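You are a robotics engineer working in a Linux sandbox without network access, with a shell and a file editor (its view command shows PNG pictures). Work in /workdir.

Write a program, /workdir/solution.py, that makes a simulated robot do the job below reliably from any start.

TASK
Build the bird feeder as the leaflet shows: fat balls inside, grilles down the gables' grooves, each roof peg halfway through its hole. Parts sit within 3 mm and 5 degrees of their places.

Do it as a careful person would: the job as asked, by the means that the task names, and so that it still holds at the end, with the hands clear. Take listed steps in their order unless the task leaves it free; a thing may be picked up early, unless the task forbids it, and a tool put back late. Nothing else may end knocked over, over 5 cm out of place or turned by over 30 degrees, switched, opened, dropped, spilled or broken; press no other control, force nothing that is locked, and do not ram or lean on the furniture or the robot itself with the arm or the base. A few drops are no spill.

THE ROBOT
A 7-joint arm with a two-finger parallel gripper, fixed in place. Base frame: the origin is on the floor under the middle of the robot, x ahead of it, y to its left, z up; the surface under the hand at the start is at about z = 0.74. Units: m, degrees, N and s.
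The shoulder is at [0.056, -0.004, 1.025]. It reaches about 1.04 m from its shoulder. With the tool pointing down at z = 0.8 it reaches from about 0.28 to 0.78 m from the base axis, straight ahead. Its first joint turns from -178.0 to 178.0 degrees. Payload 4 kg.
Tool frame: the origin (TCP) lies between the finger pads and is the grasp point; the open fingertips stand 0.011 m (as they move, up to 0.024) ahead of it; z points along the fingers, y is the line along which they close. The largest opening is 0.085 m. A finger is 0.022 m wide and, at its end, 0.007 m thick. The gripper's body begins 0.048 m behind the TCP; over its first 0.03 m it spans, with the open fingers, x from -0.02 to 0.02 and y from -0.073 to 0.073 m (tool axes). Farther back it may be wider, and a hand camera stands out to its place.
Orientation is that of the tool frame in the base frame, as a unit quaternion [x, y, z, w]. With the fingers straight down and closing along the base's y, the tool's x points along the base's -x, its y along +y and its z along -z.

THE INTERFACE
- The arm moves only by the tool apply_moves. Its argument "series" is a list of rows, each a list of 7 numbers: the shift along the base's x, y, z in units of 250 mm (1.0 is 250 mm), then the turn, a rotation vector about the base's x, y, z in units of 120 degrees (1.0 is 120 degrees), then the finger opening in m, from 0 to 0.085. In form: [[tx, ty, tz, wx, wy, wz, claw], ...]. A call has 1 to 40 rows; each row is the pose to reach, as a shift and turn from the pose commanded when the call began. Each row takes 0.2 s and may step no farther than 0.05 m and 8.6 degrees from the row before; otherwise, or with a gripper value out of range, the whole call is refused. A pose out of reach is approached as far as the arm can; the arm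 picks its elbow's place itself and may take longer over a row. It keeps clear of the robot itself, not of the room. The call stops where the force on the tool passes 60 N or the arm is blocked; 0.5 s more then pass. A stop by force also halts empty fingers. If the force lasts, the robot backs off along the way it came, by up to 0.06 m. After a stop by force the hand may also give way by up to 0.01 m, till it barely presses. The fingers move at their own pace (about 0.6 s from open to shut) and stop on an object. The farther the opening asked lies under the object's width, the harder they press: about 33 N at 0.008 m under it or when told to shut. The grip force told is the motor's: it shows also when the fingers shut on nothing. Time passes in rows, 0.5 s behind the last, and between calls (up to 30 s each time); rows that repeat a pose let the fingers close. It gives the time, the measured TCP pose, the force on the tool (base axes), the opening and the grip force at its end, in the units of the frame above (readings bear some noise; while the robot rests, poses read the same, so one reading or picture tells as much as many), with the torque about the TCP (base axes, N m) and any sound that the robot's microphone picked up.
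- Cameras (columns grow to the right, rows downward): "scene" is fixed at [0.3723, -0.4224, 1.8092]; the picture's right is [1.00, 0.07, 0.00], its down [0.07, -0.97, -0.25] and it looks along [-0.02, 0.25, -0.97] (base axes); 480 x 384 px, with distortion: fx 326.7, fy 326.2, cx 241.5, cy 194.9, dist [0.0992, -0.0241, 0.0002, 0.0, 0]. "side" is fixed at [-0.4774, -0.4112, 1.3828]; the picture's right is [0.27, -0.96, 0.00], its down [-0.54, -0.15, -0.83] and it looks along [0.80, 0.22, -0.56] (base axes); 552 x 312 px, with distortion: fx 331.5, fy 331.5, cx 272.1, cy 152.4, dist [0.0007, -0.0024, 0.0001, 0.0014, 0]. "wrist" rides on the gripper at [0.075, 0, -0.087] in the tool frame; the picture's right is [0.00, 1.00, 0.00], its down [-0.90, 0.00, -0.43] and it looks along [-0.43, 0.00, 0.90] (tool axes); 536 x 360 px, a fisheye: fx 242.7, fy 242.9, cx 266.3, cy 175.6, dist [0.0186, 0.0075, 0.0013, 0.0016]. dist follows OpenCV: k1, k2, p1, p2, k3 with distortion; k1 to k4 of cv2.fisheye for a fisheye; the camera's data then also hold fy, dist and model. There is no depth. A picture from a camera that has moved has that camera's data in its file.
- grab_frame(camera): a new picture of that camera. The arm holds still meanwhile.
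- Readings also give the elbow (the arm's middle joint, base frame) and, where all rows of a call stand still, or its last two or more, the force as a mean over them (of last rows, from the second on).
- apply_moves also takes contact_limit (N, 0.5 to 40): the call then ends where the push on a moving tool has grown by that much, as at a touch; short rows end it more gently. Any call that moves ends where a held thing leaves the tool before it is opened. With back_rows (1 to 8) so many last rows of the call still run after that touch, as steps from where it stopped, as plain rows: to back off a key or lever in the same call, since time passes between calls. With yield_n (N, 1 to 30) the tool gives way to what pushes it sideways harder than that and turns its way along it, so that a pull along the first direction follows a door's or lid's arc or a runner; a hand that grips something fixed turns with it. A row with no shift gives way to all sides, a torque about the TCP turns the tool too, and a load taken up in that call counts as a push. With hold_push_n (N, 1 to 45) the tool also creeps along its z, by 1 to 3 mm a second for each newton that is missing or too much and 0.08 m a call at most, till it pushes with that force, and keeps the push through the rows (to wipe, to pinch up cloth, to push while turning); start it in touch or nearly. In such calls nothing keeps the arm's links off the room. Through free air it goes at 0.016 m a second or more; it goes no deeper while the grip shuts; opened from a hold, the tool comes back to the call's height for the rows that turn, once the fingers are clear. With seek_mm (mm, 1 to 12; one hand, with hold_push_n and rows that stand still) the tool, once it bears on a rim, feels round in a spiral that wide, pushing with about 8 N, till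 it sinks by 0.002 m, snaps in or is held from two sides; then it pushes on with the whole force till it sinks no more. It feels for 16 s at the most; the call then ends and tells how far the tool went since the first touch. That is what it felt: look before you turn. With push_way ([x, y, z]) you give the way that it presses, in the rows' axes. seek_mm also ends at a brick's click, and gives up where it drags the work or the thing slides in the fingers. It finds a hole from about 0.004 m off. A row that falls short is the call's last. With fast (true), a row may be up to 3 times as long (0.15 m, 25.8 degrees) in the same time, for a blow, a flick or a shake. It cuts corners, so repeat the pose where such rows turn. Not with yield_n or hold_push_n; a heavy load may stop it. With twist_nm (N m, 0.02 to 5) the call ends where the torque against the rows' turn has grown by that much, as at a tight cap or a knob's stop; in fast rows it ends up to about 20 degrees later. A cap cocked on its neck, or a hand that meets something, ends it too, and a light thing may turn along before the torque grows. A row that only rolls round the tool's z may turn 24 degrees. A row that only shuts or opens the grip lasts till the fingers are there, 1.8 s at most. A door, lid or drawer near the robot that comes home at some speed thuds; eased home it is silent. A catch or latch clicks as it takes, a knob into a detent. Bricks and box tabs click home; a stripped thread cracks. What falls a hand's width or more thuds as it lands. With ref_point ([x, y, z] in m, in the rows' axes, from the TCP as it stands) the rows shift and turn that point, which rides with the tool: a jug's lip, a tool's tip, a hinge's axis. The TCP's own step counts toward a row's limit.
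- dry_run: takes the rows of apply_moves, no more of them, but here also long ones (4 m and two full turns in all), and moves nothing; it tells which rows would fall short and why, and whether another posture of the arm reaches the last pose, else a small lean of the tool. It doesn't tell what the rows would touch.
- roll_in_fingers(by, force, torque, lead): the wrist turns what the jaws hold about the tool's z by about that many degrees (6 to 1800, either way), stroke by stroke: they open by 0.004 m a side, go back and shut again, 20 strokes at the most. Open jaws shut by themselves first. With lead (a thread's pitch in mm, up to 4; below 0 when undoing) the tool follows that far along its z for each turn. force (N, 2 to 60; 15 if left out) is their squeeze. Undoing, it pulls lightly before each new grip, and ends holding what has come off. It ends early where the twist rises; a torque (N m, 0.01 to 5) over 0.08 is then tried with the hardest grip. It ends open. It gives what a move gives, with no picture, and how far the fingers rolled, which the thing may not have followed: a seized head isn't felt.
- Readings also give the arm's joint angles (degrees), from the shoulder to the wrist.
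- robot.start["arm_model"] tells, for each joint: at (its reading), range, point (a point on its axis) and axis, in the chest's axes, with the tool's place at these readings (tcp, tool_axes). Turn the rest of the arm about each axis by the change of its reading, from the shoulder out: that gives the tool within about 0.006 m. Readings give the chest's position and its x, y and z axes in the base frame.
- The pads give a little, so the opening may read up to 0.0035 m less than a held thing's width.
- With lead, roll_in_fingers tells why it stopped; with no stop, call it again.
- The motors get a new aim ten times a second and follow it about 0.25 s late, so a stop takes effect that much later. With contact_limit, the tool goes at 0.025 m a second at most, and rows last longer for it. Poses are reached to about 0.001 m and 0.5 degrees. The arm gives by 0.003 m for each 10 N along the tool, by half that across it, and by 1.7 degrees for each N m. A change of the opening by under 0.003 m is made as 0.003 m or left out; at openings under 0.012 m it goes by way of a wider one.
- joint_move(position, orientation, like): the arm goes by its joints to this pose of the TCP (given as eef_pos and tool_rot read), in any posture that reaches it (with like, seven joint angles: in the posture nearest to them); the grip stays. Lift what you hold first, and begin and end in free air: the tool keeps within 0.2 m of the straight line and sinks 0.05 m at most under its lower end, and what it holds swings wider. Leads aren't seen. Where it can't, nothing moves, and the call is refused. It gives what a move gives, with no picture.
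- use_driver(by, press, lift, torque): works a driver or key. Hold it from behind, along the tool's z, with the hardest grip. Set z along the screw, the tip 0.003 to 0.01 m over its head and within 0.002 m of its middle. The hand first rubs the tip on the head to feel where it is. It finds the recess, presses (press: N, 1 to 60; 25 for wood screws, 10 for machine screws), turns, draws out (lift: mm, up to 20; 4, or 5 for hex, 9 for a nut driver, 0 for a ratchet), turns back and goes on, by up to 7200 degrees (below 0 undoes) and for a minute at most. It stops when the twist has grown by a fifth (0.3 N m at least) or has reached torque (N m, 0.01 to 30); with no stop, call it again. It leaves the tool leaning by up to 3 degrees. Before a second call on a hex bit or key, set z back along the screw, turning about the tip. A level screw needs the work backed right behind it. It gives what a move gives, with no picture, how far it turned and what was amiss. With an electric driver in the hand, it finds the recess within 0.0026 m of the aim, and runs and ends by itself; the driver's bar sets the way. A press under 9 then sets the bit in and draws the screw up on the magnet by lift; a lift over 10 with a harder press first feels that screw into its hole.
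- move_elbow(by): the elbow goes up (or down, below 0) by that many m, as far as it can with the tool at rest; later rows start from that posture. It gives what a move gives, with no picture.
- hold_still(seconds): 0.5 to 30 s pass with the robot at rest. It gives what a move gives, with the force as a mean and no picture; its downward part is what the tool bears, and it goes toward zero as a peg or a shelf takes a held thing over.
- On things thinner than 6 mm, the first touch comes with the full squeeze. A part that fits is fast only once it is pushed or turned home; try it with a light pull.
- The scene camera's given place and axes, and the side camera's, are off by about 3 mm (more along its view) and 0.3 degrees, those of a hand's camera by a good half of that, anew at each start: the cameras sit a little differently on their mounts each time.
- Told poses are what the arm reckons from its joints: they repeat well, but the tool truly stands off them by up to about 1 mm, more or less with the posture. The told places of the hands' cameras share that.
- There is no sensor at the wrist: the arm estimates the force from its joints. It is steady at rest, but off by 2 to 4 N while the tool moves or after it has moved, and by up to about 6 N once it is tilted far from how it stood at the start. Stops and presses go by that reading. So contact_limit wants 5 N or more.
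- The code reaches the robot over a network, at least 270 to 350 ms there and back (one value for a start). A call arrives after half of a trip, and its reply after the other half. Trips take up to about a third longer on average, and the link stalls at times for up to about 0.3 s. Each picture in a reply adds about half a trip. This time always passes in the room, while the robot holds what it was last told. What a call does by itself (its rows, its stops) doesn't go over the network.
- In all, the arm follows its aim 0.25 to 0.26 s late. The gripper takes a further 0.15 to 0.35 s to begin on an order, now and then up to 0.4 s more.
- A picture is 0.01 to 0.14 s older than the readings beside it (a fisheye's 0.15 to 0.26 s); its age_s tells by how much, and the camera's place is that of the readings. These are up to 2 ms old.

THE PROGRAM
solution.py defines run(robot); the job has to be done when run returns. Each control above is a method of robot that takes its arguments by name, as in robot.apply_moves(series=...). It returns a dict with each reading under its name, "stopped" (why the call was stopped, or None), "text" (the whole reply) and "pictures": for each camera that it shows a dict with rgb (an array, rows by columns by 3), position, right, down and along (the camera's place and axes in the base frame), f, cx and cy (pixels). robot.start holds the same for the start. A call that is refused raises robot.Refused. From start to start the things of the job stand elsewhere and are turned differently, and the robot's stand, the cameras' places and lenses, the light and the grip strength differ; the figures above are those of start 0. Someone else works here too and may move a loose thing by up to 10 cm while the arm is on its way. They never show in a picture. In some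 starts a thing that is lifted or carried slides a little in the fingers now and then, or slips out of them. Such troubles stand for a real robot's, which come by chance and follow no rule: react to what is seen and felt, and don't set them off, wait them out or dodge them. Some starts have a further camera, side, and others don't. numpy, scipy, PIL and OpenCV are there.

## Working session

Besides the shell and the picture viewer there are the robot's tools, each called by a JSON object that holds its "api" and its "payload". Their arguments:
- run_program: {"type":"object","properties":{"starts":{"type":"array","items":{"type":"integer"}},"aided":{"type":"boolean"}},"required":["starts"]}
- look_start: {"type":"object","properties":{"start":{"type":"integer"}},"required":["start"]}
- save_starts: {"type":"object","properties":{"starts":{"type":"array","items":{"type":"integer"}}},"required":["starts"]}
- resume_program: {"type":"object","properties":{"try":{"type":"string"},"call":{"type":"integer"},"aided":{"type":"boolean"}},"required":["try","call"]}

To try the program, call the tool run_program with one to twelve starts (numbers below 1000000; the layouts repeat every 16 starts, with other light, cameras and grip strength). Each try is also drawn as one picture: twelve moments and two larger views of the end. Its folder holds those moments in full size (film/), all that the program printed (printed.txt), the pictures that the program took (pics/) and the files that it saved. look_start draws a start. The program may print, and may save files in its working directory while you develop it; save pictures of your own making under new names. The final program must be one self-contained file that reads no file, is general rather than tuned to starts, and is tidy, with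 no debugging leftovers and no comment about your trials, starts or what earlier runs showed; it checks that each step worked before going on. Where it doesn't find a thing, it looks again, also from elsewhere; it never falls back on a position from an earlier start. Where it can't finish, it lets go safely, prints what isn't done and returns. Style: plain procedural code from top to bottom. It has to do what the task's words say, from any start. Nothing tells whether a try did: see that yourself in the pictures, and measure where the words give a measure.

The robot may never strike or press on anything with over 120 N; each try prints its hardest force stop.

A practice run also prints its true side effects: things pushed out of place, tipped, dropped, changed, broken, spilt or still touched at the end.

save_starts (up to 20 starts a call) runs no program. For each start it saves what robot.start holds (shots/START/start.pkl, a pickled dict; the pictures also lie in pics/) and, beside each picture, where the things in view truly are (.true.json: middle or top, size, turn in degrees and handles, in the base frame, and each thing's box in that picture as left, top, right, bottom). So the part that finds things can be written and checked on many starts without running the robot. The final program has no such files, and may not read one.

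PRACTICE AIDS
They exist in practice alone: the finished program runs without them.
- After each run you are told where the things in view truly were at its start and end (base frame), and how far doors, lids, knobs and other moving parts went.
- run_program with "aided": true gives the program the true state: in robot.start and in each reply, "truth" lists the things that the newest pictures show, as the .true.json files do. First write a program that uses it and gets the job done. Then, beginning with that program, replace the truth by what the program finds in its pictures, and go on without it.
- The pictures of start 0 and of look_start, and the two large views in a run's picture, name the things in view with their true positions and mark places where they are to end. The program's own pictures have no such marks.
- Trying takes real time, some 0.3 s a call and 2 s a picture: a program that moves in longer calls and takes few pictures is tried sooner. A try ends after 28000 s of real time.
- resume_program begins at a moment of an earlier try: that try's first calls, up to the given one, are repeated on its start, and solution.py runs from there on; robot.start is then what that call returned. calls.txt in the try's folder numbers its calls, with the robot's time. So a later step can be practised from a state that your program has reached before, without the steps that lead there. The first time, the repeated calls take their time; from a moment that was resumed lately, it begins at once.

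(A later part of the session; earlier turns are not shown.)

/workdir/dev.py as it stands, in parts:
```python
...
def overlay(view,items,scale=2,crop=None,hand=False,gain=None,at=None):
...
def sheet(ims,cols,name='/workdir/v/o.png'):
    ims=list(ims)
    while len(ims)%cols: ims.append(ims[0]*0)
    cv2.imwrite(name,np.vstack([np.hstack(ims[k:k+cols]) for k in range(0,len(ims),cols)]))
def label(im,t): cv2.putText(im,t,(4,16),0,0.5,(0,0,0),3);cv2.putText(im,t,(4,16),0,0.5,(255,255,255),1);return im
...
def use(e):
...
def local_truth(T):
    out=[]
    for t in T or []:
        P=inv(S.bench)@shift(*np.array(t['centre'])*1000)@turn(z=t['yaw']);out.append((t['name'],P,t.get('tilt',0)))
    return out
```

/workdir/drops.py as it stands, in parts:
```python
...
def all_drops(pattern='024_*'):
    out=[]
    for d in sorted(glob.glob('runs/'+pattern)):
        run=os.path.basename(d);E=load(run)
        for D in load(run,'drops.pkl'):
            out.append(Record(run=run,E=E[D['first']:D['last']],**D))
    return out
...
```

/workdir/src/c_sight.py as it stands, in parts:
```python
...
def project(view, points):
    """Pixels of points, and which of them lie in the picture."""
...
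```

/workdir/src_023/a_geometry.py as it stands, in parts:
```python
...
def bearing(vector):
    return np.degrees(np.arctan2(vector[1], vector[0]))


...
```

```bash
cd /workdir && cat src/f_handle.py
```

```text
# ---------------------------------------------------------------- taking and fitting parts

FINGER_ROOM = np.array(list(product((-14, 0, 14), (-50, -40, 40, 50), (-25, -10, 5))))
SPOTS = sorted(product(range(-300, 130, 30), (-195, -160, -125), (BOARD,)), key=lambda spot: abs(spot[0] + 90))
SPOTS += [(x, 0, 0) for x in (0, 45, -45)]
PECKS = np.array([0.35 * np.sqrt(k) * np.array([np.cos(2.4 * k), np.sin(2.4 * k)]) for k in range(18)])


def standing_gables():
    gables = [part for part in S.parts if part.kind is GABLE and part.seat is not None]
    return sorted(gables, key=lambda gable: gable.seat[0, 3])


def seat_pose(kind, seat):
    """Where a seat is now: on the floor, between the gables or in one of them."""
    gables = standing_gables()
    if kind is PEG:
        gable = gables[int(seat[0, 3] > 0)]
        return gable.pose @ inv(gable.seat) @ seat
    if kind in (GRILLE, ROOF):
        height = 100 if kind is GRILLE else 142
        left, right = (apply(inv(S.floor.pose) @ gable.pose, height * Z) for gable in gables)
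        return S.floor.pose @ shift(*(left + right) / 2 - height * Z) @ turn(z=bearing(right - left)) @ seat
    return S.floor.pose @ seat


def way_in(kind, seat):
    """For the last stretch: where the hand leaves the part, the way it goes there and where it waits before."""
    pose = seat_pose(kind, seat)
    way = pose[:3, 0] if kind is PEG else -S.floor.pose[:3, 2]
    end = shift(*-kind.short * way) @ pose
    wait = -23 * way + 22 * Z if kind is PEG else (-0.35 * seat[0, 3] * (kind is BALL), 0, kind.entry + 24)
    return end, way, shift(*wait) @ end


def tilt_of(T):
    return np.degrees(np.arccos(np.clip(-T[2, 2], -1, 1)))


def best_spin(kind, pose, hold, opening, lifts, obstacles, extra=lambda T: 0):
    """Of the equal ways to lay a hold on a part, the handiest one that keeps clear: its cost and its spin."""
    solids, best = hand_solids(opening), (np.inf, None)
    tools = [pose @ spin @ hold for spin in kind.spins]
    options = [(0.35 * tilt_of(T) + 0.02 * abs(angles_of(T)[0] - 270), T, spin)
               for T, spin in zip(tools, kind.spins) if tilt_of(T) < 66 and posture(T)]
    for cost, T, spin in sorted(options, key=lambda option: option[0]):
        if cost > best[0]:
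            break
        path = [T, T @ shift(z=-20), T @ shift(z=-45)] + [shift(*lift) @ T for lift in lifts]
        gap = clearance(T, solids, obstacles)
        if gap > 1 and all(posture(P) and posture(shift(y=8) @ P) for P in path):
            gap = min([gap] + [clearance(P, solids, obstacles) for P in path[1:]])
            cost += 3 * max(0, 7 - gap) + extra(T)
            if gap > 1 and cost < best[0]:
                best = cost, spin
    return best


def best_landing(kind, seat, hold, width, obstacles):
    """The cost and spin of the handiest way to seat a part with this hold."""
    end, way, wait = way_in(kind, seat)
    lifts = [(wait - end)[:3, 3], -(kind.entry + 5) * way, -0.5 * kind.entry * way]
    return best_spin(kind, end, hold, width + 7, lifts, obstacles)


def ways_to_take(part, pose, holds, obstacles, views=()):
    """Those of some grasps by which the hand can take a part from a pose. One that has failed costs more."""
    def risk(T):
        failed = sum(np.exp(-(norm(turn_between(T, tried)) / 25) ** 2) for tried in part.tried)
        return 30 * failed + (60 * clutter(views, apply(T, FINGER_ROOM)) if part.kind is BALL and views else 0)

    plans = []
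    for hold, gape in product(holds, (part.kind.gape, part.kind.gape / 2)):
        opening = min(85, hold.width + gape)
        cost, spin = best_spin(part.kind, pose, hold.tool, opening, [35 * Z], obstacles, risk)
        if spin is not None:
            plans.append(Record(cost=hold.cost + cost + 1.5 * (part.kind.gape - gape), hold=hold, spin=spin, opening=opening))
    return plans


def cheapest(plans, landing):
    """The plan that costs least together with its landing, or None if none can land."""
    totals = [plan.cost + landing(plan.hold)[0] for plan in plans]
    return plans[np.argmin(totals)] if min(totals, default=np.inf) < np.inf else None


def plan_grasp(part, pose, seat, views=()):
    """The handiest grasp that both takes a part from a pose and sets it on a seat, or None."""
    obstacles = surroundings([part])
    return cheapest(ways_to_take(part, pose, part.kind.grasps, obstacles, views),
                    lambda hold: best_landing(part.kind, seat, hold.tool, hold.width, obstacles))


def holding():
    return abs(S.width - S.hold.width) < 5 and S.width > 1.2 and S.reply["finger_force"] > 3


def take(part, plan):
    """Grips a part as planned and lifts it clear."""
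    kind, others = part.kind, blockers(part)
    part.tried.append(part.pose @ plan.spin @ plan.hold.tool)
    travel(part.tried[-1] @ shift(z=-45), plan.opening)
    pose, support = fit(kind, part.pose, [look()], (0.7, 0.7, 0.5, 0.2, 0.2, 0.4), None, others, NARROW)
    note('last look', difference(part.pose, pose), round(support, 2), off(kind, pose))
    if 0 < support < 0.3:
        part.tried.pop()
        raise Trouble(f"the {kind.name} has moved")
    tool = pose @ plan.spin @ plan.hold.tool
    if move(tool, pace=5, contact_limit=8) and norm((S.tool - tool)[:3, 3]) > 2.5:
        move(S.aim @ shift(z=-45), pace=10)
        raise Trouble(f"the hand met something on its way to the {kind.name}")
    move(opening=plan.hold.width - kind.squeeze)
    move(rest=1)
    S.held, S.hold, part.pose = part, plan.hold, pose @ plan.spin
    part.home = part.pose if part.seat is None else part.home
    S.grip = S.grip_taken = shift(*(inv(S.tool) @ tool)[:3, 3] * (1, 0, 1)) @ inv(plan.hold.tool)
    note('gripped', round(S.width, 1), S.reply['finger_force'], difference(S.tool, tool))
    if not holding():
        let_go(plan.opening)
        raise Trouble(f"the fingers missed the {kind.name}")
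    part.tried, part.looks = [], 0
    rise, part.seat = 35 + (kind.entry if part.seat is not None else 0), None
    stopped = move(shift(z=rise) @ S.aim, pace=6)
    if stopped:
        raise Trouble(stopped)


def let_go(opening):
    """Opens the fingers and draws them off the part."""
    move(opening=opening)
    move(rest=1)
    S.held = None
    move(S.aim @ shift(z=-20), S.aim @ shift(z=-45), pace=8)


def check_grip(view):
    """Measures how the held part sits in the fingers now. Gives whether it has slid or turned since the last look."""
    kind, tool, others = S.held.kind, tool_of(view), blockers(S.held)
    shown, whole = (len(visible_edges(kind, tool @ S.grip, view, screens)[0]) for screens in (others, []))
    if shown < 0.7 * whole:
        note('   unseen', kind.name, shown, whole)
        return False
    pose, support = fit(kind, tool @ S.grip_taken, [view], np.add(kind.play, 0.01), tool, others, NARROW)
    slid, better = best_fit(kind, tool @ S.grip, [view], others, kind.sliding, tool, 14) if kind.sliding else (pose, 0)
    note('grip', difference(S.grip_taken, inv(tool) @ pose), round(support, 2), difference(S.grip_taken, inv(tool) @ slid), round(better, 2), off(kind, pose))
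    if better > 1.15 * support + 0.03:
        pose, support, S.grip_taken = slid, better, inv(tool) @ slid
    if not holding() or (kind.sliding and support < 0.25):
        raise Trouble(f"the {kind.name} isn't in the fingers as it was")
    before, S.grip = S.grip, inv(tool) @ pose
    change = difference(before, S.grip)
    return norm(change[:3]) > 3 or norm(change[3:]) > 2.5


def swung(angle):
    """The grip of a grille that has swung by so much between the finger pads."""
    return shift(z=11) @ turn(y=angle) @ shift(z=-11) @ S.grip_taken


def swing_seen(view):
    """How far the grille has swung, told by where a gable's green begins beyond its lower corner."""
    angles = np.arange(-8, 12, 0.25)
    corners = np.array([apply(tool_of(view) @ swung(angle), (84, 0, -40)) for angle in angles])
    green = sample(colour_map(view, "green"), project(view, corners)[0][None])[0]
    note('   swing', angles[np.argmax(np.r_[green[:-1] > 0.5, True])], ''.join(str(int(9 * g)) for g in green[::2]))
    return angles[np.argmax(np.r_[green[:-1] > 0.5, True])]


def measure_swing(level):
    """The camera sees a held grille only edge on, so its corner is shown against the top of a gable."""
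    gable = max(standing_gables(), key=lambda gable: (inv(level) @ gable.pose)[0, 3])
    hover = shift(*apply(gable.pose, (-4, 0, 175)) - apply(level, (84, 0, -40))) @ level
    for _ in range(4):
        travel(hover @ inv(S.grip))
        angle = swing_seen(look())
        S.grip = S.grip_taken = swung(angle)
        note('   swung', difference(inv(GRILLE.grasps[0].tool), S.grip), off(GRILLE, S.tool @ S.grip))
        if not holding() or tilt_of(level @ inv(S.grip)) > 22:
            break
        if abs(angle) < 3.5:
            return
    raise Trouble("the grille isn't in the fingers as it was")


def floor_now(views):
    """The floor's pose as the views show it, or as it was if they show too little of it."""
    others = [planes - (0, 0, 0, 3) for planes in blockers(S.floor)]
    samples = sum(len(visible_edges(FLOOR, S.floor_measured, view, others)[0]) for view in views)
    if samples < 60:
        return S.floor.pose
    pose, support = fit(FLOOR, S.floor_measured, views, (0.8, 0.8, 0.3, 0.04, 0.04, 0.3), None, others, (3.5,) + NARROW)
    note('site', difference(S.floor_measured, pose), round(support, 2), samples)
    if support > 0.4:
        return pose
    pose, better = best_fit(FLOOR, pose, views, others, (25, 25, 0.3, 0.04, 0.04, 6), tries=20)
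    note('   site again', difference(S.floor_measured, pose), round(better, 2))
    if samples < 150 or better < max(0.5, 1.5 * support):
        return S.floor.pose
    S.floor_measured = pose
    return pose


def check_site(views):
    """Measures the floor and the standing gables afresh; what is fitted already goes along with the floor."""
    S.floor.pose = floor_now(views)
    for part in S.parts:
        if part.seat is not None:
            part.pose = S.floor.pose @ part.seat
    for gable in standing_gables():
        pose, support = fit(GABLE, gable.pose, views, (0.6, 0.6, 0.4, 0.05, 0.15, 0.4), gable.pose, blockers(gable), NARROW)
        note('   gable', difference(gable.pose, pose), round(support, 2))
        if support > 0.3:
            gable.pose = pose


def line_up(target, tip, way):
    """Brings the tool to a pose so closely that the tip, given in the tool's frame, is on its line."""
    stopped = move(target, pace=4, contact_limit=8)
    for _ in range(4):
        miss, twist = apply(target, tip) - apply(S.tool, tip), turn_between(S.tool, target) @ way
        miss, twist = miss - (miss @ way) * way, twist * (abs(twist) > 0.2) * (S.held.kind in (PERCH, GRILLE, ROOF))
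        if stopped or (norm(miss) < 0.35 and not twist):
            break
        stopped = move(nudge(S.aim, 0.7 * np.r_[miss, twist * way]))
    return stopped


def first_steps(kind, end, way, camera):
    """The poses by which a part gets its first hold. A long part dips one corner in, wiggles it outward into its
    place and is then levelled. A peg leans its gable over a little and circles till that drops onto it."""
    lead = kind.lead_in
    if kind is PEG:
        radii = np.sqrt(np.linspace(0, 1, 50)) * 1.7
        spiral = [(4, r * np.cos(15 * r), r * np.sin(15 * r)) for r in radii]
        return [end @ shift(depth - kind.entry, u, v) for depth, u, v in [(-2, 0, 0)] + spiral + [(4, 0, 0)]]
    if lead is None:
        return [shift(*-(kind.entry - depth) * way) @ end for depth in (-1.5, min(6, kind.entry - 1))]
    pivot = shift(*np.multiply(lead.corner, (np.sign(apply(inv(end), camera)[0]), 1, 1)))
    side = np.sign(pivot[0, 3])
    wiggles = [(out, lead.wiggle * (-1) ** k) for k, out in enumerate(np.linspace(-3.5, -1, 5)) if lead.wiggle]
    places = [(-lead.margin, 0, -2, lead.tilt)]
    places += [(out, across, lead.depth, lead.tilt) for out, across in [(-lead.margin, 0)] + wiggles + [(lead.push, 0)]]
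    places += [(lead.push, 0, lead.depth, 0), (0, 0, lead.depth, 0)]
    return [end @ shift(side * out, across, kind.entry - depth) @ pivot @ turn(y=side * tilt) @ inv(pivot)
            for out, across, depth, tilt in places]


def gable_gives_way(view, seat):
    """Whether a peg pushes its gable over instead of going into it."""
    gable = standing_gables()[int(seat[0, 3] > 0)]
    pose = best_fit(GABLE, gable.pose, [view], blockers(gable), (0.4, 0.4, 0.3, 0.1, 2, 0.3))[0]
    note('   gives', apply(inv(gable.pose) @ pose, 125 * Z) - 125 * Z, off(GABLE, pose))
    return apply(inv(gable.pose) @ pose, 125 * Z)[0] > 2.5


def advance(goal, way, beyond, pace, limit):
    """Goes along a way till the tool is so far beyond a goal, or meets something. Gives why it stopped short."""
    left = (goal - S.tool)[:3, 3] @ way + beyond
    return move(shift(*left * way) @ S.aim, pace=pace, contact_limit=limit) if left > 1 else None


def put(part, seat):
    """Carries the held part to its seat, feels it in and lets go."""
    kind = part.kind
    spin = best_landing(kind, seat, inv(S.grip), S.hold.width, surroundings())[1]
    if spin is None:
        raise Trouble(f"the {kind.name} can't be fitted as it is held")
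    shifted, allowed = True, 3
    for attempt, (u, v) in enumerate({"roof peg": 3 * PECKS[:10], "grille": PECKS[:7]}.get(kind.name, PECKS)):
        end, way, wait = way_in(kind, seat)
        if kind is GRILLE:
            measure_swing(end @ spin)
        if attempt == 0 or kind is GRILLE:
            travel(wait @ spin @ inv(S.grip))
            check_grip(look())
        if shifted or attempt % 5 == 0 or kind is GRILLE:
            move(shift(*-(kind.entry + 5) * way) @ end @ spin @ inv(S.grip), pace=5, contact_limit=8)
            view = look()
            check_grip(view)
            check_site([view])
            end, way, _ = way_in(kind, seat)
        end, hold = end @ (shift(0, u, v) if kind is PEG else shift(u, v)), spin @ inv(S.grip)
        steps = [pose @ hold for pose in first_steps(kind, end, way, (end @ hold @ MOUNT)[:3, 3])]
        tip = apply(inv(hold), kind.tip)
        stopped = line_up(steps[0], tip, way)
        note('   lined', apply(inv(end) @ S.tool, tip) - kind.tip, turn_between(steps[0], S.tool))
        lag = shift(*(S.aim - steps[0])[:3, 3])
        stopped = stopped or move(*[lag @ step for step in steps[1:]], pace=1.5, contact_limit=8 if kind is PEG else 6)
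        shifted = False
        if not stopped:
            view = look()
            shifted = swing_seen(view) > 3 if kind is GRILLE else check_grip(view)
            shifted = shifted or (kind is PEG and gable_gives_way(view, seat))
        if not (stopped or shifted):
            advance(end @ hold, way, -4, 3, 9) or advance(end @ hold, way, 8 if kind is PEG else 4, 1, 6)
        left = (end @ hold - S.tool)[:3, 3] @ way
        note('put', attempt, round(left, 2), apply(inv(end) @ S.tool, tip) - kind.tip, turn_between(end @ hold, S.tool), S.reply['ft_force'], bool(stopped), shifted)
        if not holding():
            raise Trouble(f"the {kind.name} left the fingers")
        allowed += 4 * (left < kind.entry - 4 and kind is not PEG)
        if left < min(allowed, max(3, kind.entry - 4), 15) and not shifted:
            if kind is PEG:
                move(shift(*min(0, left + 1) * way) @ S.aim, pace=2)
            part.pose, part.seat, part.looks = plainest(kind, S.tool @ S.grip), seat, 0
            let_go(S.hold.width + 7)
            return
        move(shift(*-(kind.entry + 4 - left) * way) @ S.aim, pace=4)
    raise Trouble(f"the {kind.name} doesn't go in")


def put_back(part):
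    """Sets the held part down where it lay before. A grille that has swung levels itself on the board."""
    hold = S.hold.tool if part.kind is GRILLE else inv(S.grip)
    spin = best_spin(part.kind, part.home, hold, min(85, S.hold.width + 7), [34 * Z], surroundings(),
                     lambda T: 0.2 * norm(turn_between(T, S.aim)))[1]
    part.pose = part.home if spin is None else part.home @ spin
    home = part.pose @ hold
    above = risen(shift(z=34) @ home, surroundings())
    travel(above)
    for u, v in 2 * PECKS[:14]:
        move(shift(u, v) @ above, pace=6)
        advance(home, -Z, 2, 2, 7)
        if part.kind not in (GABLE, GRILLE) or (S.tool - home)[2, 3] < 8:
            break
    let_go(S.hold.width + part.kind.gape)


def free_stands(part, obstacles):
    """Free poses in which a part can be set down: in a rack of its kind, on the board or on the feeder's floor."""
    kind = part.kind
    others = obstacle_set([points for other in S.parts if other is not part and other.pose is not None
                           for points in placed(other.pose, other.kind.hulls)])
    slots = [other.slot for other in S.parts if other.kind is kind and other.slot is not None]
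    poses = [slot @ turn(z=yaw) @ pose for pose, slot, yaw in product(kind.in_rack, slots, (0, 180))]
    yield from (T for T in poses if clearance(T, kind.hulls, others) > 3)
    for stand in kind.stands:
        points = apply(stand, kind.shape.points)
        centred = shift(*-(points.min(axis=0) + points.max(axis=0))[:2] / 2, -points[:, 2].min()) @ stand
        poses = (shift(*spot) @ centred for spot in SPOTS)
        yield from islice((T for T in poses if clearance(shift(z=12) @ T, kind.hulls, obstacles) > 11), 5)


def set_aside(part, seat, views):
    """Moves a part that lies awkwardly to a place from where it can be taken to its seat."""
    kind, obstacles = part.kind, surroundings([part])
    plans = ways_to_take(part, part.pose, kind.grasps + kind.regrasps, obstacles, views)
    for stand in free_stands(part, obstacles) if plans else ():
        def landing(hold):
            return best_spin(kind, stand, hold.tool, min(85, hold.width + kind.gape), [40 * Z], obstacles)

        plan = cheapest(plans, landing)
        if plan is not None and plan_grasp(part, stand, seat) is not None:
            stand = stand @ landing(plan.hold)[1]
            note('stand', p6(stand), plan.hold.width, round(plan.cost, 1), angles_of(part.pose @ plan.spin @ plan.hold.tool), angles_of(stand @ plan.hold.tool))
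            take(part, plan)
            travel(shift(z=40) @ stand @ inv(S.grip))
            check_grip(look())
            part.home = stand
            return put_back(part)
    raise Trouble(f"there is no way to grip the {kind.name}")


def misfit(part):
    """How far a part is off its seat, in mm and degrees. Ways in which its hole or grooves hold it count for less."""
    seat = seat_pose(PEG, part.seat) if part.kind is PEG else S.floor.pose @ part.seat
    free = {"roof peg": (1, 0.5, 0.3), "grille": (0.6, 1, 1)}.get(part.kind.name, 1)
    twins = [np.eye(4)] + [turn(z=180)] * (part.kind is not GABLE)
    angle = min(norm(turn_between(plainest(part.kind, seat @ twin), part.pose)) for twin in twins)
    return norm((seat - part.pose)[:3, 3] * free), angle


def push_peg(part):
    """Pushes a started peg on with the shut fingers until it is halfway through its hole."""
    end = seat_pose(PEG, part.seat)
    tools = [end @ shift(-28 - 11, 0, fingertip(0) - 5) @ facing(heading) for heading in (0, 180)]
    tool = min([T for T in tools if posture(T)], key=lambda T: norm(turn_between(T, S.aim)))
    way = end[:3, 0]
    start = shift(*-28 * way) @ tool
    travel(shift(z=40) @ start, opening=0)
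    move(rest=2)
    stopped = move(start, pace=5, contact_limit=8) or move(tool, pace=1.5, contact_limit=9, rest=2)
    note('pushed', difference(S.tool, tool), S.reply['ft_force'], bool(stopped))
    part.pose = plainest(PEG, shift(*(S.tool - tool)[:3, 3] @ way * way) @ end)
    move(shift(*-8 * way) @ S.aim, shift(*45 * Z - 8 * way) @ S.aim, pace=8)
```

```bash
cd /workdir && cat src/g_run.py; cat tail_log.py; cat tail_dropdata.py; cat drops.py; cat t_fall2.py; cat dev.py; cat lg.sh summ.py
```

```text
# ---------------------------------------------------------------- the job

LAST_VIEWS = [((-110, 0, 60), 150, 330, 10), ((0, -60, 40), 150, 270, 25), ((110, 0, 60), 150, 200, 10),
              ((0, 60, 40), 170, 270, -25)]
PARKED = shift(0, -170, 270) @ facing(270)


def fitted_at(seat):
    return next((part for part in S.parts if part.seat is not None and np.allclose(part.seat, seat)), None)


def splay(views):
    """How much farther apart than their feet the gables' tops stand. A grille that has missed a groove splays them."""
    poses = [best_fit(GABLE, gable.pose, views, blockers(gable), (0.4, 0.4, 0.3, 0.1, 2, 0.3))[0] for gable in standing_gables()]
    note('   splay', round(norm((poses[0] - poses[1]) @ (0, 0, 110, 1)) - 176, 1), [off(GABLE, P) for P in poses])
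    return norm((poses[0] - poses[1]) @ (0, 0, 110, 1)) - 176


def sits_right(part, views):
    """Whether a fitted part that was just measured is in its place on the floor."""
    measured = part.pose
    check_site(views)
    part.pose = measured
    distance, angle = misfit(part)
    note('FITTED', part.kind.name, round(distance, 1), round(angle, 1), true_seat(part.kind, part.pose))
    return distance < 2.7 and angle < 4.5 and not (part.kind is GRILLE and splay(views) > 3.5)


def next_loose(kind, seat):
    """The loose part of a kind that lies nearest to a seat; one that has given trouble has to wait."""
    loose = [part for part in S.parts if part.kind is kind and part.seat is None]
    lost = [part for part in loose if part.pose is None and part.last_seen is not None]
    if lost or all(part.pose is None for part in loose):
        search(kind, lost[0].last_seen if lost else None)
    found = [part for part in loose if part.pose is not None]
    if not found:
        raise Trouble(f"a {kind.name} wasn't found")
    return min(found, key=lambda part: (part.looks, norm((part.pose - seat)[:2, 3])))


def try_step(kind, seat):
    """Takes one step of the leaflet on from wherever it stands. Gives whether it is done."""
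    part = fitted_at(seat) or next_loose(kind, seat)
    views = locate(part, None if part.seat is None else seat_pose(kind, seat))
    if part.seat is not None and sits_right(part, views):
        return True
    if part.seat is not None and part.looks == 1 and kind is not PEG:
        return False
    if part.seat is None or kind is not PEG:
        plan = plan_grasp(part, part.pose, seat, views)
        if plan is None:
            set_aside(part, seat, views)
            return False
        note('plan', round(plan.cost, 1), angles_of(part.pose @ plan.spin @ plan.hold.tool), plan.opening)
        take(part, plan)
        put(part, seat)
    if kind is PEG:
        push_peg(part)
    return False


def recover():
    """After a trouble: lifts the hand clear, and sets down what it still holds or notes what it has lost."""
    part = S.held
    if part and not holding():
        S.held, part.pose, part.last_seen = None, None, S.tool[:3, 3]
        move(opening=S.hold.width + part.kind.gape, rest=2)
    move(shift(z=np.clip(190 - S.aim[2, 3], 0, 50)) @ S.aim, pace=8, contact_limit=12)
    if S.held:
        put_back(part)


def do_step(kind, seat):
    trouble = None
    for _ in range(10):
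        try:
            if trouble:
                recover()
            trouble = None
            if try_step(kind, seat):
                return
        except (Trouble, S.robot.Refused) as error:
            trouble = error
            note('TROUBLE', trouble)
    raise Trouble(trouble or f"a {kind.name} doesn't sit right")


def doubtful_steps():
    """Looks over the finished feeder. Gives the steps whose outer parts don't seem to be in their places any more."""
    views = [look_at(*entry) for entry in LAST_VIEWS]
    check_site(views)
    doubtful = []
    for kind, seat in LEAFLET:
        if kind in (PERCH, SEED_CUP, NUT_CUP, PEG):
            part, expected = fitted_at(seat), seat_pose(kind, seat)
            pose, support = fit(kind, expected, views, (2, 2, 1, 0.3, 0.3, 1), None, blockers(part))
            note('LAST', kind.name, difference(expected, pose), round(support, 2), true_seat(kind, pose))
            if support < 0.4 or norm((pose - expected)[:3, 3]) > 2.5:
                doubtful.append((kind, seat))
    return doubtful


def clear_away():
    """Sets down whatever the hand still holds and takes the hand well away from the feeder."""
    try:
        recover()
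        travel(PARKED, opening=85)
    except (Trouble, S.robot.Refused):
        if S.held:
            advance(shift(z=-300) @ S.aim, -Z, 0, 4, 6)
            let_go(S.hold.width + S.held.kind.gape)
        move(shift(z=80) @ S.aim, pace=8, contact_limit=12)


def run(robot):
    S.robot, S.bench, S.mount_error = robot, shift(z=776), np.eye(4)
    S.floor, S.held, S.racks, S.unexplored = part_of(FLOOR), None, [], UNEXPLORED
    S.parts = [S.floor] + [part_of(kind) for kind, _ in LEAFLET]
    read(robot.start)
    S.aim, S.opening = S.tool, 85.0
    steps = LEAFLET[:]
    try:
        survey()
        for last_round in (False, True):
            while steps:
                checkpoint(*steps[0])
                do_step(*steps[0])
                steps.pop(0)
            steps = [] if last_round else doubtful_steps()
        print("The feeder is built.")
    except (Trouble, robot.Refused) as error:
        print(f"Stopped: {error}. Not done:", ", ".join(kind.name for kind, _ in steps) or "the last check")
    clear_away()


# ---- development logging
import pickle, time, traceback, os
np.set_printoptions(suppress=True, linewidth=220, precision=2)
def p6(T): return np.r_[T[:3, 3], Rotation.from_matrix(T[:3, :3]).as_rotvec(degrees=True)].round(2)
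LOG = Record(n=0, last=None, t0=time.time(), pics=0, clock=0)
KINDS = {k.name: k for k in (FLOOR, GABLE, BALL, PERCH, PEG, SEED_CUP, NUT_CUP, GRILLE, ROOF)}
TRUE = {'floor': ('feeder floor', 0), 'gable': ('green gable', -62.5), 'fat ball': ('fat ball', 0), 'perch': ('long perch', 0), 'roof peg': ('short roof peg', 0),
        'sunflower seed cup': ('sunflower seed cup', 0), 'peanut cup': ('peanut cup', 0), 'grille': ('wire grille', 0), 'roof': ('red feeder roof', 10)}
def note(*a):
    with open('log.txt', 'a') as f: f.write(f'[{LOG.n}/{LOG.pics}] ' + ' '.join(str(x) for x in a).replace('  ', ' ').replace('  ', ' ').replace('[ ', '[').replace(' ]', ']') + '\n')
def true_of(kind, T):
    name, dz = TRUE[kind.name]
    c = [(inv(S.bench) @ shift(*np.array(t['centre']) * 1000) @ turn(z=t['yaw']) @ shift(z=dz), t.get('tilt', 0)) for t in LOG.last or [] if t['name'] == name]
    return min(c, key=lambda P: norm((P[0] - T)[:3, 3])) if c else (None, None)
def off(kind, T):
    P, t = true_of(kind, T)
    return '' if P is None else f'vs truth {(T - P)[:3, 3].round(1)} yaw {wrap(bearing(T[:3, 0]) - bearing(P[:3, 0])):.0f} tilt {t}'
def true_seat(kind, T):
    P, t = true_of(kind, T); F, _ = true_of(FLOOR, np.eye(4))
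    return '' if P is None else f'TRUE {P[:3, 3].round(1)} yaw {bearing(P[:3, 0]):.0f} tilt {t} floor {None if F is None else F[:3, 3].round(1)}'
def dump(name='log.pkl', **k):
    with open(name, 'ab') as f: pickle.dump(k, f)
def state():
    return dict(bench=S.bench, mount_error=S.mount_error, white=getattr(S, 'white', None), grip=getattr(S, 'grip', None), aim=S.aim, tool=S.tool, opening=S.opening, width=S.width,
                held=next((i for i, p in enumerate(S.parts) if p is S.held), None), parts=[(p.kind.name, p.pose, p.seat) for p in S.parts], homes=[p.home for p in S.parts], slots=[p.slot for p in S.parts], hold=getattr(S, 'hold', None), racks=S.racks, floor_measured=getattr(S, 'floor_measured', None))
def checkpoint(kind, seat):
    note('=====', kind.name, seat[:3, 3], 'call', LOG.n, 'real', round(time.time() - LOG.t0), 'cpu', round(time.process_time()), 'clock', LOG.clock)
    dump('check.pkl', call=LOG.n, **state())
class Spy:
    def __init__(self, robot): self.robot = robot; self.start = robot.start; self.Refused = robot.Refused
    def __getattr__(self, name):
        def call(**k):
            r = getattr(self.robot, name)(**k); LOG.n += 1; LOG.clock = r.get('clock', LOG.clock)
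            if name == 'grab_frame':
                pic = dict(r['pictures'][k['camera']]); pic['rgb'] = cv2.imencode('.png', pic['rgb'])[1]
                LOG.last = r.get('truth'); LOG.pics += 1
                dump(call=LOG.n, pic=pic, truth=r.get('truth'), **state())
            else:
                q = r.get('joint angles')
                if q is not None and (abs(q[6]) > 168 or q[5] < 8 or abs(q[4]) > 120 or q[3] > 144.5): note('   joints', q, p6(S.aim)[:3], angles_of(S.aim))
                extra = [l for l in r['text'].split('\n') if 'sound' in l.lower() or 'heard' in l.lower()]
                if extra or (r.get('stopped') and 'as much as was asked' not in r['stopped']): note('   !!', r.get('stopped'), extra and extra[0][:200], r['ft_force'])
                elif r.get('stopped'): note('   stop', r['stopped'][:22], 'of', len(k['series']), 'limit', k.get('contact_limit'), r['ft_force'], r['ft_torque'])
            return r
        return call
real_run = run
def run(robot):
    try: real_run(Spy(robot))
    except Exception:
        note(traceback.format_exc()); print(traceback.format_exc()[-80:])
    note('END real', round(time.time() - LOG.t0), 'cpu', round(time.process_time()), 'clock', LOG.clock)

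def drop_on_way(part, seat, rng):
    kind = part.kind
    end = S.floor.pose @ seat
    spin = best_spin(kind, shift(z=kind.entry + 40) @ end, inv(S.grip), S.hold.width + 7, [], surroundings())[1]
    target = shift(z=kind.entry + 40) @ end @ (np.eye(4) if spin is None else spin) @ inv(S.grip)
    obstacles = surroundings()
    A = risen(S.aim, obstacles)
    path = [A] + next(routes(A, target, obstacles))
    k = rng.integers(1, max(2, int(0.8 * len(path))))
    move(*path[:k]); move(path[k], opening=S.hold.width + 12, rest=2)
    note('DROP', kind.name, k, len(path), p6(S.tool)[:3])
    S.held, part.pose = None, None
    near = S.tool[:3, 3].copy()
    move(shift(z=np.clip(190 - S.aim[2, 3], 0, 50)) @ S.aim, pace=8)
    first = LOG.pics
    for heading in (180, 270, 360):
        look_at((near[0], near[1], -10), 190, heading, 0)
    known = [P for P in [p.pose for p in S.parts if p.kind is kind and p.pose is not None]]
    truths = [inv(S.bench) @ np.r_[np.array(t['centre']) * 1000, 1] for t in LOG.last if t['name'] == TRUE[kind.name][0]]
    truths = [c[:3] for c in truths if all(norm(c[:3] - apply(P, -TRUE[kind.name][1] * Z)) > 15 for P in known) and all(norm(c[:3] - d) > 15 for d in DROPPED)]
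    centre = truths[0] if truths else None
    if centre is not None and centre[2] > -60:
        DROPPED.append(centre)
        size = np.ptp(kind.shape.points, axis=0).max()
        S.unexplored = S.unexplored + [centre + box(-1, 1, -1, 1, -1, 1) * (0.35 * size, 0.35 * size, max(10, centre[2] + 24))]
        for side in kind.sides: look_at(centre, 60 + 0.4 * size, *side)
    dump('drops.pkl', kind=kind.name, index=next(i for i, p in enumerate(S.parts) if p is part), first=first, last=LOG.pics, centre=centre, near=near)
DROPPED = []
def real_run(robot):
    S.robot, S.bench, S.mount_error = robot, shift(z=776), np.eye(4)
    S.floor, S.held, S.racks, S.unexplored = part_of(FLOOR), None, [], UNEXPLORED
    S.parts = [S.floor] + [part_of(kind) for kind, _ in LEAFLET]
    read(robot.start)
    S.aim, S.opening = S.tool, 85.0
    rng = np.random.default_rng(int(robot.start['pictures']['wrist']['rgb'].sum()))
    survey(); checkpoint(*LEAFLET[0])
    mode = rng.integers(2)
    order = (0, 1, 9, 10, 5, 11) if mode else (9, 10, 11, 8, 5, 12)
    if not mode:
        do_step(*LEAFLET[0]); do_step(*LEAFLET[1])
    for step in order:
        kind, seat = LEAFLET[step]
        try:
            part = min([p for p in S.parts if p.kind is kind and p.pose is not None and p.seat is None], key=lambda p: norm((p.pose - seat)[:2, 3]))
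            views = locate(part)
            plans = ways_to_take(part, part.pose, kind.grasps, surroundings([part]), views)
            take(part, min(plans, key=lambda p: p.cost))
            drop_on_way(part, seat, rng)
        except Exception as e:
            note('SKIP', kind.name, repr(e))
            try: recover()
            except Exception: pass
from dev import *
def all_drops(pattern='024_*'):
    out=[]
    for d in sorted(glob.glob('runs/'+pattern)):
        run=os.path.basename(d);E=load(run)
        for D in load(run,'drops.pkl'):
            out.append(Record(run=run,E=E[D['first']:D['last']],**D))
    return out
if __name__=='__main__':
    D=all_drops();ims={}
    for k,d in enumerate(D):
        if d.centre is None or len(d.E)<4: print(k,d.run,d.kind,'gone');continue
        e=d.E[3];use(e)
        t=min(local_truth(e['truth']),key=lambda t:norm(t[1][:3,3]-d.centre))
        ims.setdefault(d.kind,[]).append(label(cv2.resize(overlay(e['view'],[],1,crop=(330,300),at=d.centre+(0,0,10)),(264,240)),f"{k} {d.run[-3:]} t{t[2]}"))
    sheet(ims['gable']+ims['grille']+ims['roof'][:6],6)
    print({k:len(v) for k,v in ims.items()})
from drops import *
exec(open('fall_new.py').read())
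def note(*a): pass
D=[(k,d) for k,d in enumerate(all_drops()) if d.kind in sys.argv[1].split(',') and d.centre is not None and len(d.E)>=3]
ims=[]
for k,d in D:
    use(d.E[2]);kind=KINDS[d.kind];views=[e['view'] for e in d.E[:3]];part=S.parts[d.index]
    others=[o for o in S.parts if o.pose is not None]
    alike=[pts for o in others if o.kind.colour==kind.colour for pts in placed(o.pose,o.kind.hulls)]
    t=time.time();pl=fallen_places(kind,views,alike);t=time.time()-t
    err=lambda T:norm(apply(T,-TRUE[kind.name][1]*Z)-d.centre)
    out=[]
    for s,T in pl:
        pose,sup=best_fit(kind,T,views,blockers(part),(6,6,6,7,7,7),tries=6,twins=kind.twins)
        out.append(f"{s:.3f} e{err(T):.0f}>{err(pose):.0f} s{sup:.2f}|")
    print(k,d.kind,f'{t:.1f}s',*out,flush=True)
    if pl: ims.append(label(cv2.resize(overlay(views[1],[(kind,pl[0][1])],1,crop=(264,240),at=d.centre),(264,240)),str(k)))
sheet(ims,6,'v/'+sys.argv[1][:3]+'.png')
import sys,pickle,glob,time,json,os
for f in sorted(glob.glob('/workdir/src/*.py'))+['/workdir/tail_log.py']: exec(compile(open(f).read(),f,'exec'))
def note(*a): print(*a)
def overlay(view,items,scale=2,crop=None,hand=False,gain=None,at=None):
    g=gain or 150/S.white.mean()
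    im=cv2.resize(np.clip(view.lens['rgb'][...,::-1]*float(g),0,255).astype(np.uint8),None,fx=scale,fy=scale,interpolation=cv2.INTER_CUBIC)
    P=lambda u:tuple(np.round((u*scale+(scale-1)/2)*8).astype(int))
    allp=[]
    for it in items:
        kind,T=it[:2];others=it[2] if len(it)>2 else []
        e,o=visible_edges(kind,T,view,others)
        if not len(e): continue
        pts,gain_,off,tr=match_edges(kind,T,view,e,o,1.0);uv=project(view,pts)[0];allp.append(uv)
        for u,w in zip(uv,tr): cv2.circle(im,P(u),9,(0,255,255) if w>.4 else (255,0,255),-1,cv2.LINE_AA,3)
    if hand:
        for s in finger_solids(view.opening)+PALM[:1]:
            e=shape([s]).edges;uv,ok=project(view,apply(tool_of(view),e[:,:3]))
            for u in uv[ok]: cv2.circle(im,P(u),8,(255,255,0),-1,cv2.LINE_AA,3)
    if crop:
        c=(np.vstack(allp).min(0)+np.vstack(allp).max(0))/2*scale if allp else np.array(im.shape[1::-1])/2
        if at is not None: c=project(view,np.array([at],float))[0][0]*scale
        im=cv2.getRectSubPix(im,crop,tuple(map(float,c.round())))
    return im
def sheet(ims,cols,name='/workdir/v/o.png'):
    ims=list(ims)
    while len(ims)%cols: ims.append(ims[0]*0)
    cv2.imwrite(name,np.vstack([np.hstack(ims[k:k+cols]) for k in range(0,len(ims),cols)]))
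def label(im,t): cv2.putText(im,t,(4,16),0,0.5,(0,0,0),3);cv2.putText(im,t,(4,16),0,0.5,(255,255,255),1);return im
def load(run,name='log.pkl'):
    d=sorted(glob.glob(f'/workdir/runs/{run}'))[-1];out=[]
    with open(d+'/'+name,'rb') as f:
        while True:
            try: e=pickle.load(f)
            except EOFError: break
            if 'pic' in e:
                p=dict(e['pic']);p['rgb']=cv2.imdecode(p['rgb'],1);e['view']=make_view(p,e.get('width',e['opening']))
            out.append(e)
    return out
def use(e):
    S.bench,S.mount_error,S.white=e['bench'],e['mount_error'],e['white'];LOG.last=e.get('truth')
    if 'aim' in e:
        S.parts=[part_of(KINDS[n]) for n,_,_ in e['parts']]
        for p,(_,P,s) in zip(S.parts,e['parts']): p.pose,p.seat=P,s
        S.unexplored=[];S.hold=e.get('hold')
        for p,h in zip(S.parts,e.get('slots') or []): p.slot=h
        S.floor=S.parts[0];S.held=None if e['held'] is None else S.parts[e['held']]
        S.racks,S.grip,S.aim,S.tool,S.opening,S.width=e['racks'],e['grip'],e['aim'],e['tool'],e['opening'],e['width']
def show(e,scale=1,only=None,**k):
    use(e)
    items=[(p.kind,S.tool@S.grip if p is S.held else p.pose,blockers(p)) for p in S.parts if p.pose is not None and (only is None or p.kind in only)]
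    return overlay(e['view'],items,scale,**k)
def local_truth(T):
    out=[]
    for t in T or []:
        P=inv(S.bench)@shift(*np.array(t['centre'])*1000)@turn(z=t['yaw']);out.append((t['name'],P,t.get('tilt',0)))
    return out
#!/bin/bash
# lg.sh RUN [extra patterns to drop]
grep -v "candidate\| found\| site\|\]  gable \[\|lined\|loose\|last look\|gripped\|^eef\|^tool\|^ft_\|^wid\|\]  stop ${2:+\\|$2}" $(ls -d /workdir/runs/$1 | tail -1)/log.txt | sed 's/\] vs truth/] vt/; s/ yaw [-0-9]* tilt/ t/g' | cut -c1-150
import sys,glob,re,collections
for d in sorted(glob.glob(f'/workdir/runs/{sys.argv[1]}')):
    L=open(d+'/log.txt').read().split('\n');out=[];tr=collections.OrderedDict()
    for l in L:
        if '=====' in l: out.append([l.split('===== ')[1].split(' [')[0].split()[-1][:2],0,''])
        elif '] put ' in l and out: out[-1][1]+=1
        elif 'TROUBLE' in l or '!!' in l or ']  short' in l:
            l=l[:l.index(' short')+6] if ']  short' in l else l
            k=(len(out),re.sub(r'\[.*?\]','',l.split('] ',1)[1])[:70]);tr.setdefault(k,[l.split(' ')[0],0]);tr[k][1]+=1
    print(d.split('/')[-1],'L%d'%(int(d.split('start')[-1])%16),' '.join(f'{a}{b}' for a,b,c in out),[l for l in L if 'END' in l][-1].split('END')[-1] if any('END' in l for l in L) else '')
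    for (n,k),(w,c) in tr.items(): print('     ',n,w,k.replace('TROUBLE ',''),'x%d'%c)
```

```bash
cd /workdir && cat > t_v1.py <<'E'
from drops import *
D=all_drops();ims=[]
for k,d in enumerate(D):
    if d.kind=='grille' and d.centre is not None and len(d.E)>=3:
        use(d.E[2])
        t=min(local_truth(d.E[1]['truth']),key=lambda t:norm(t[1][:3,3]-d.centre))
        print(k,d.run,d.centre,d.near,t[2],bearing(t[1][:3,0]))
        if k in (4,11,17,18,45):
            for e in d.E[:3]:
                im=overlay(e['view'],[],1);u=project(e['view'],d.centre[None])[0][0];cv2.circle(im,tuple(u.astype(int)),4,(0,0,255),1)
                ims.append(label(im[:300],str(k)))
sheet(ims,3)
E
python t_v1.py
```

```text
4 024_start513 [-254.72  -80.07   32.  ] [-217.95  -78.46  147.  ] 12 0.07906649985182934
11 024_start514 [-263.2   -55.13   19.  ] [-231.49  -33.39  182.3 ] 64 0.2533449583891768
17 024_start516 [-206.45  -12.86    2.  ] [-177.6   -11.83  217.3 ] 90 -47.92835267695089
18 024_start516 [-182.28 -111.82    5.  ] [-210.28 -115.82  144.8 ] 76 -39.92835267695089
34 024_start520 [-274.79  -22.48   -4.  ] [-226.98  -32.18  159.9 ] 67 28.061823827139595
35 024_start520 [-237.27  -57.08    2.  ] [-269.98  -85.9   124.1 ] 92 25.061823827139595
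44 024_start522 [28.82 80.26  2.  ] [-48.69 -14.56 252.8 ] 90 -91.12587352374872
45 024_start522 [-88.46 -48.48  40.  ] [-122.77  -52.    199.3 ] 0 -0.12587352374872032
```

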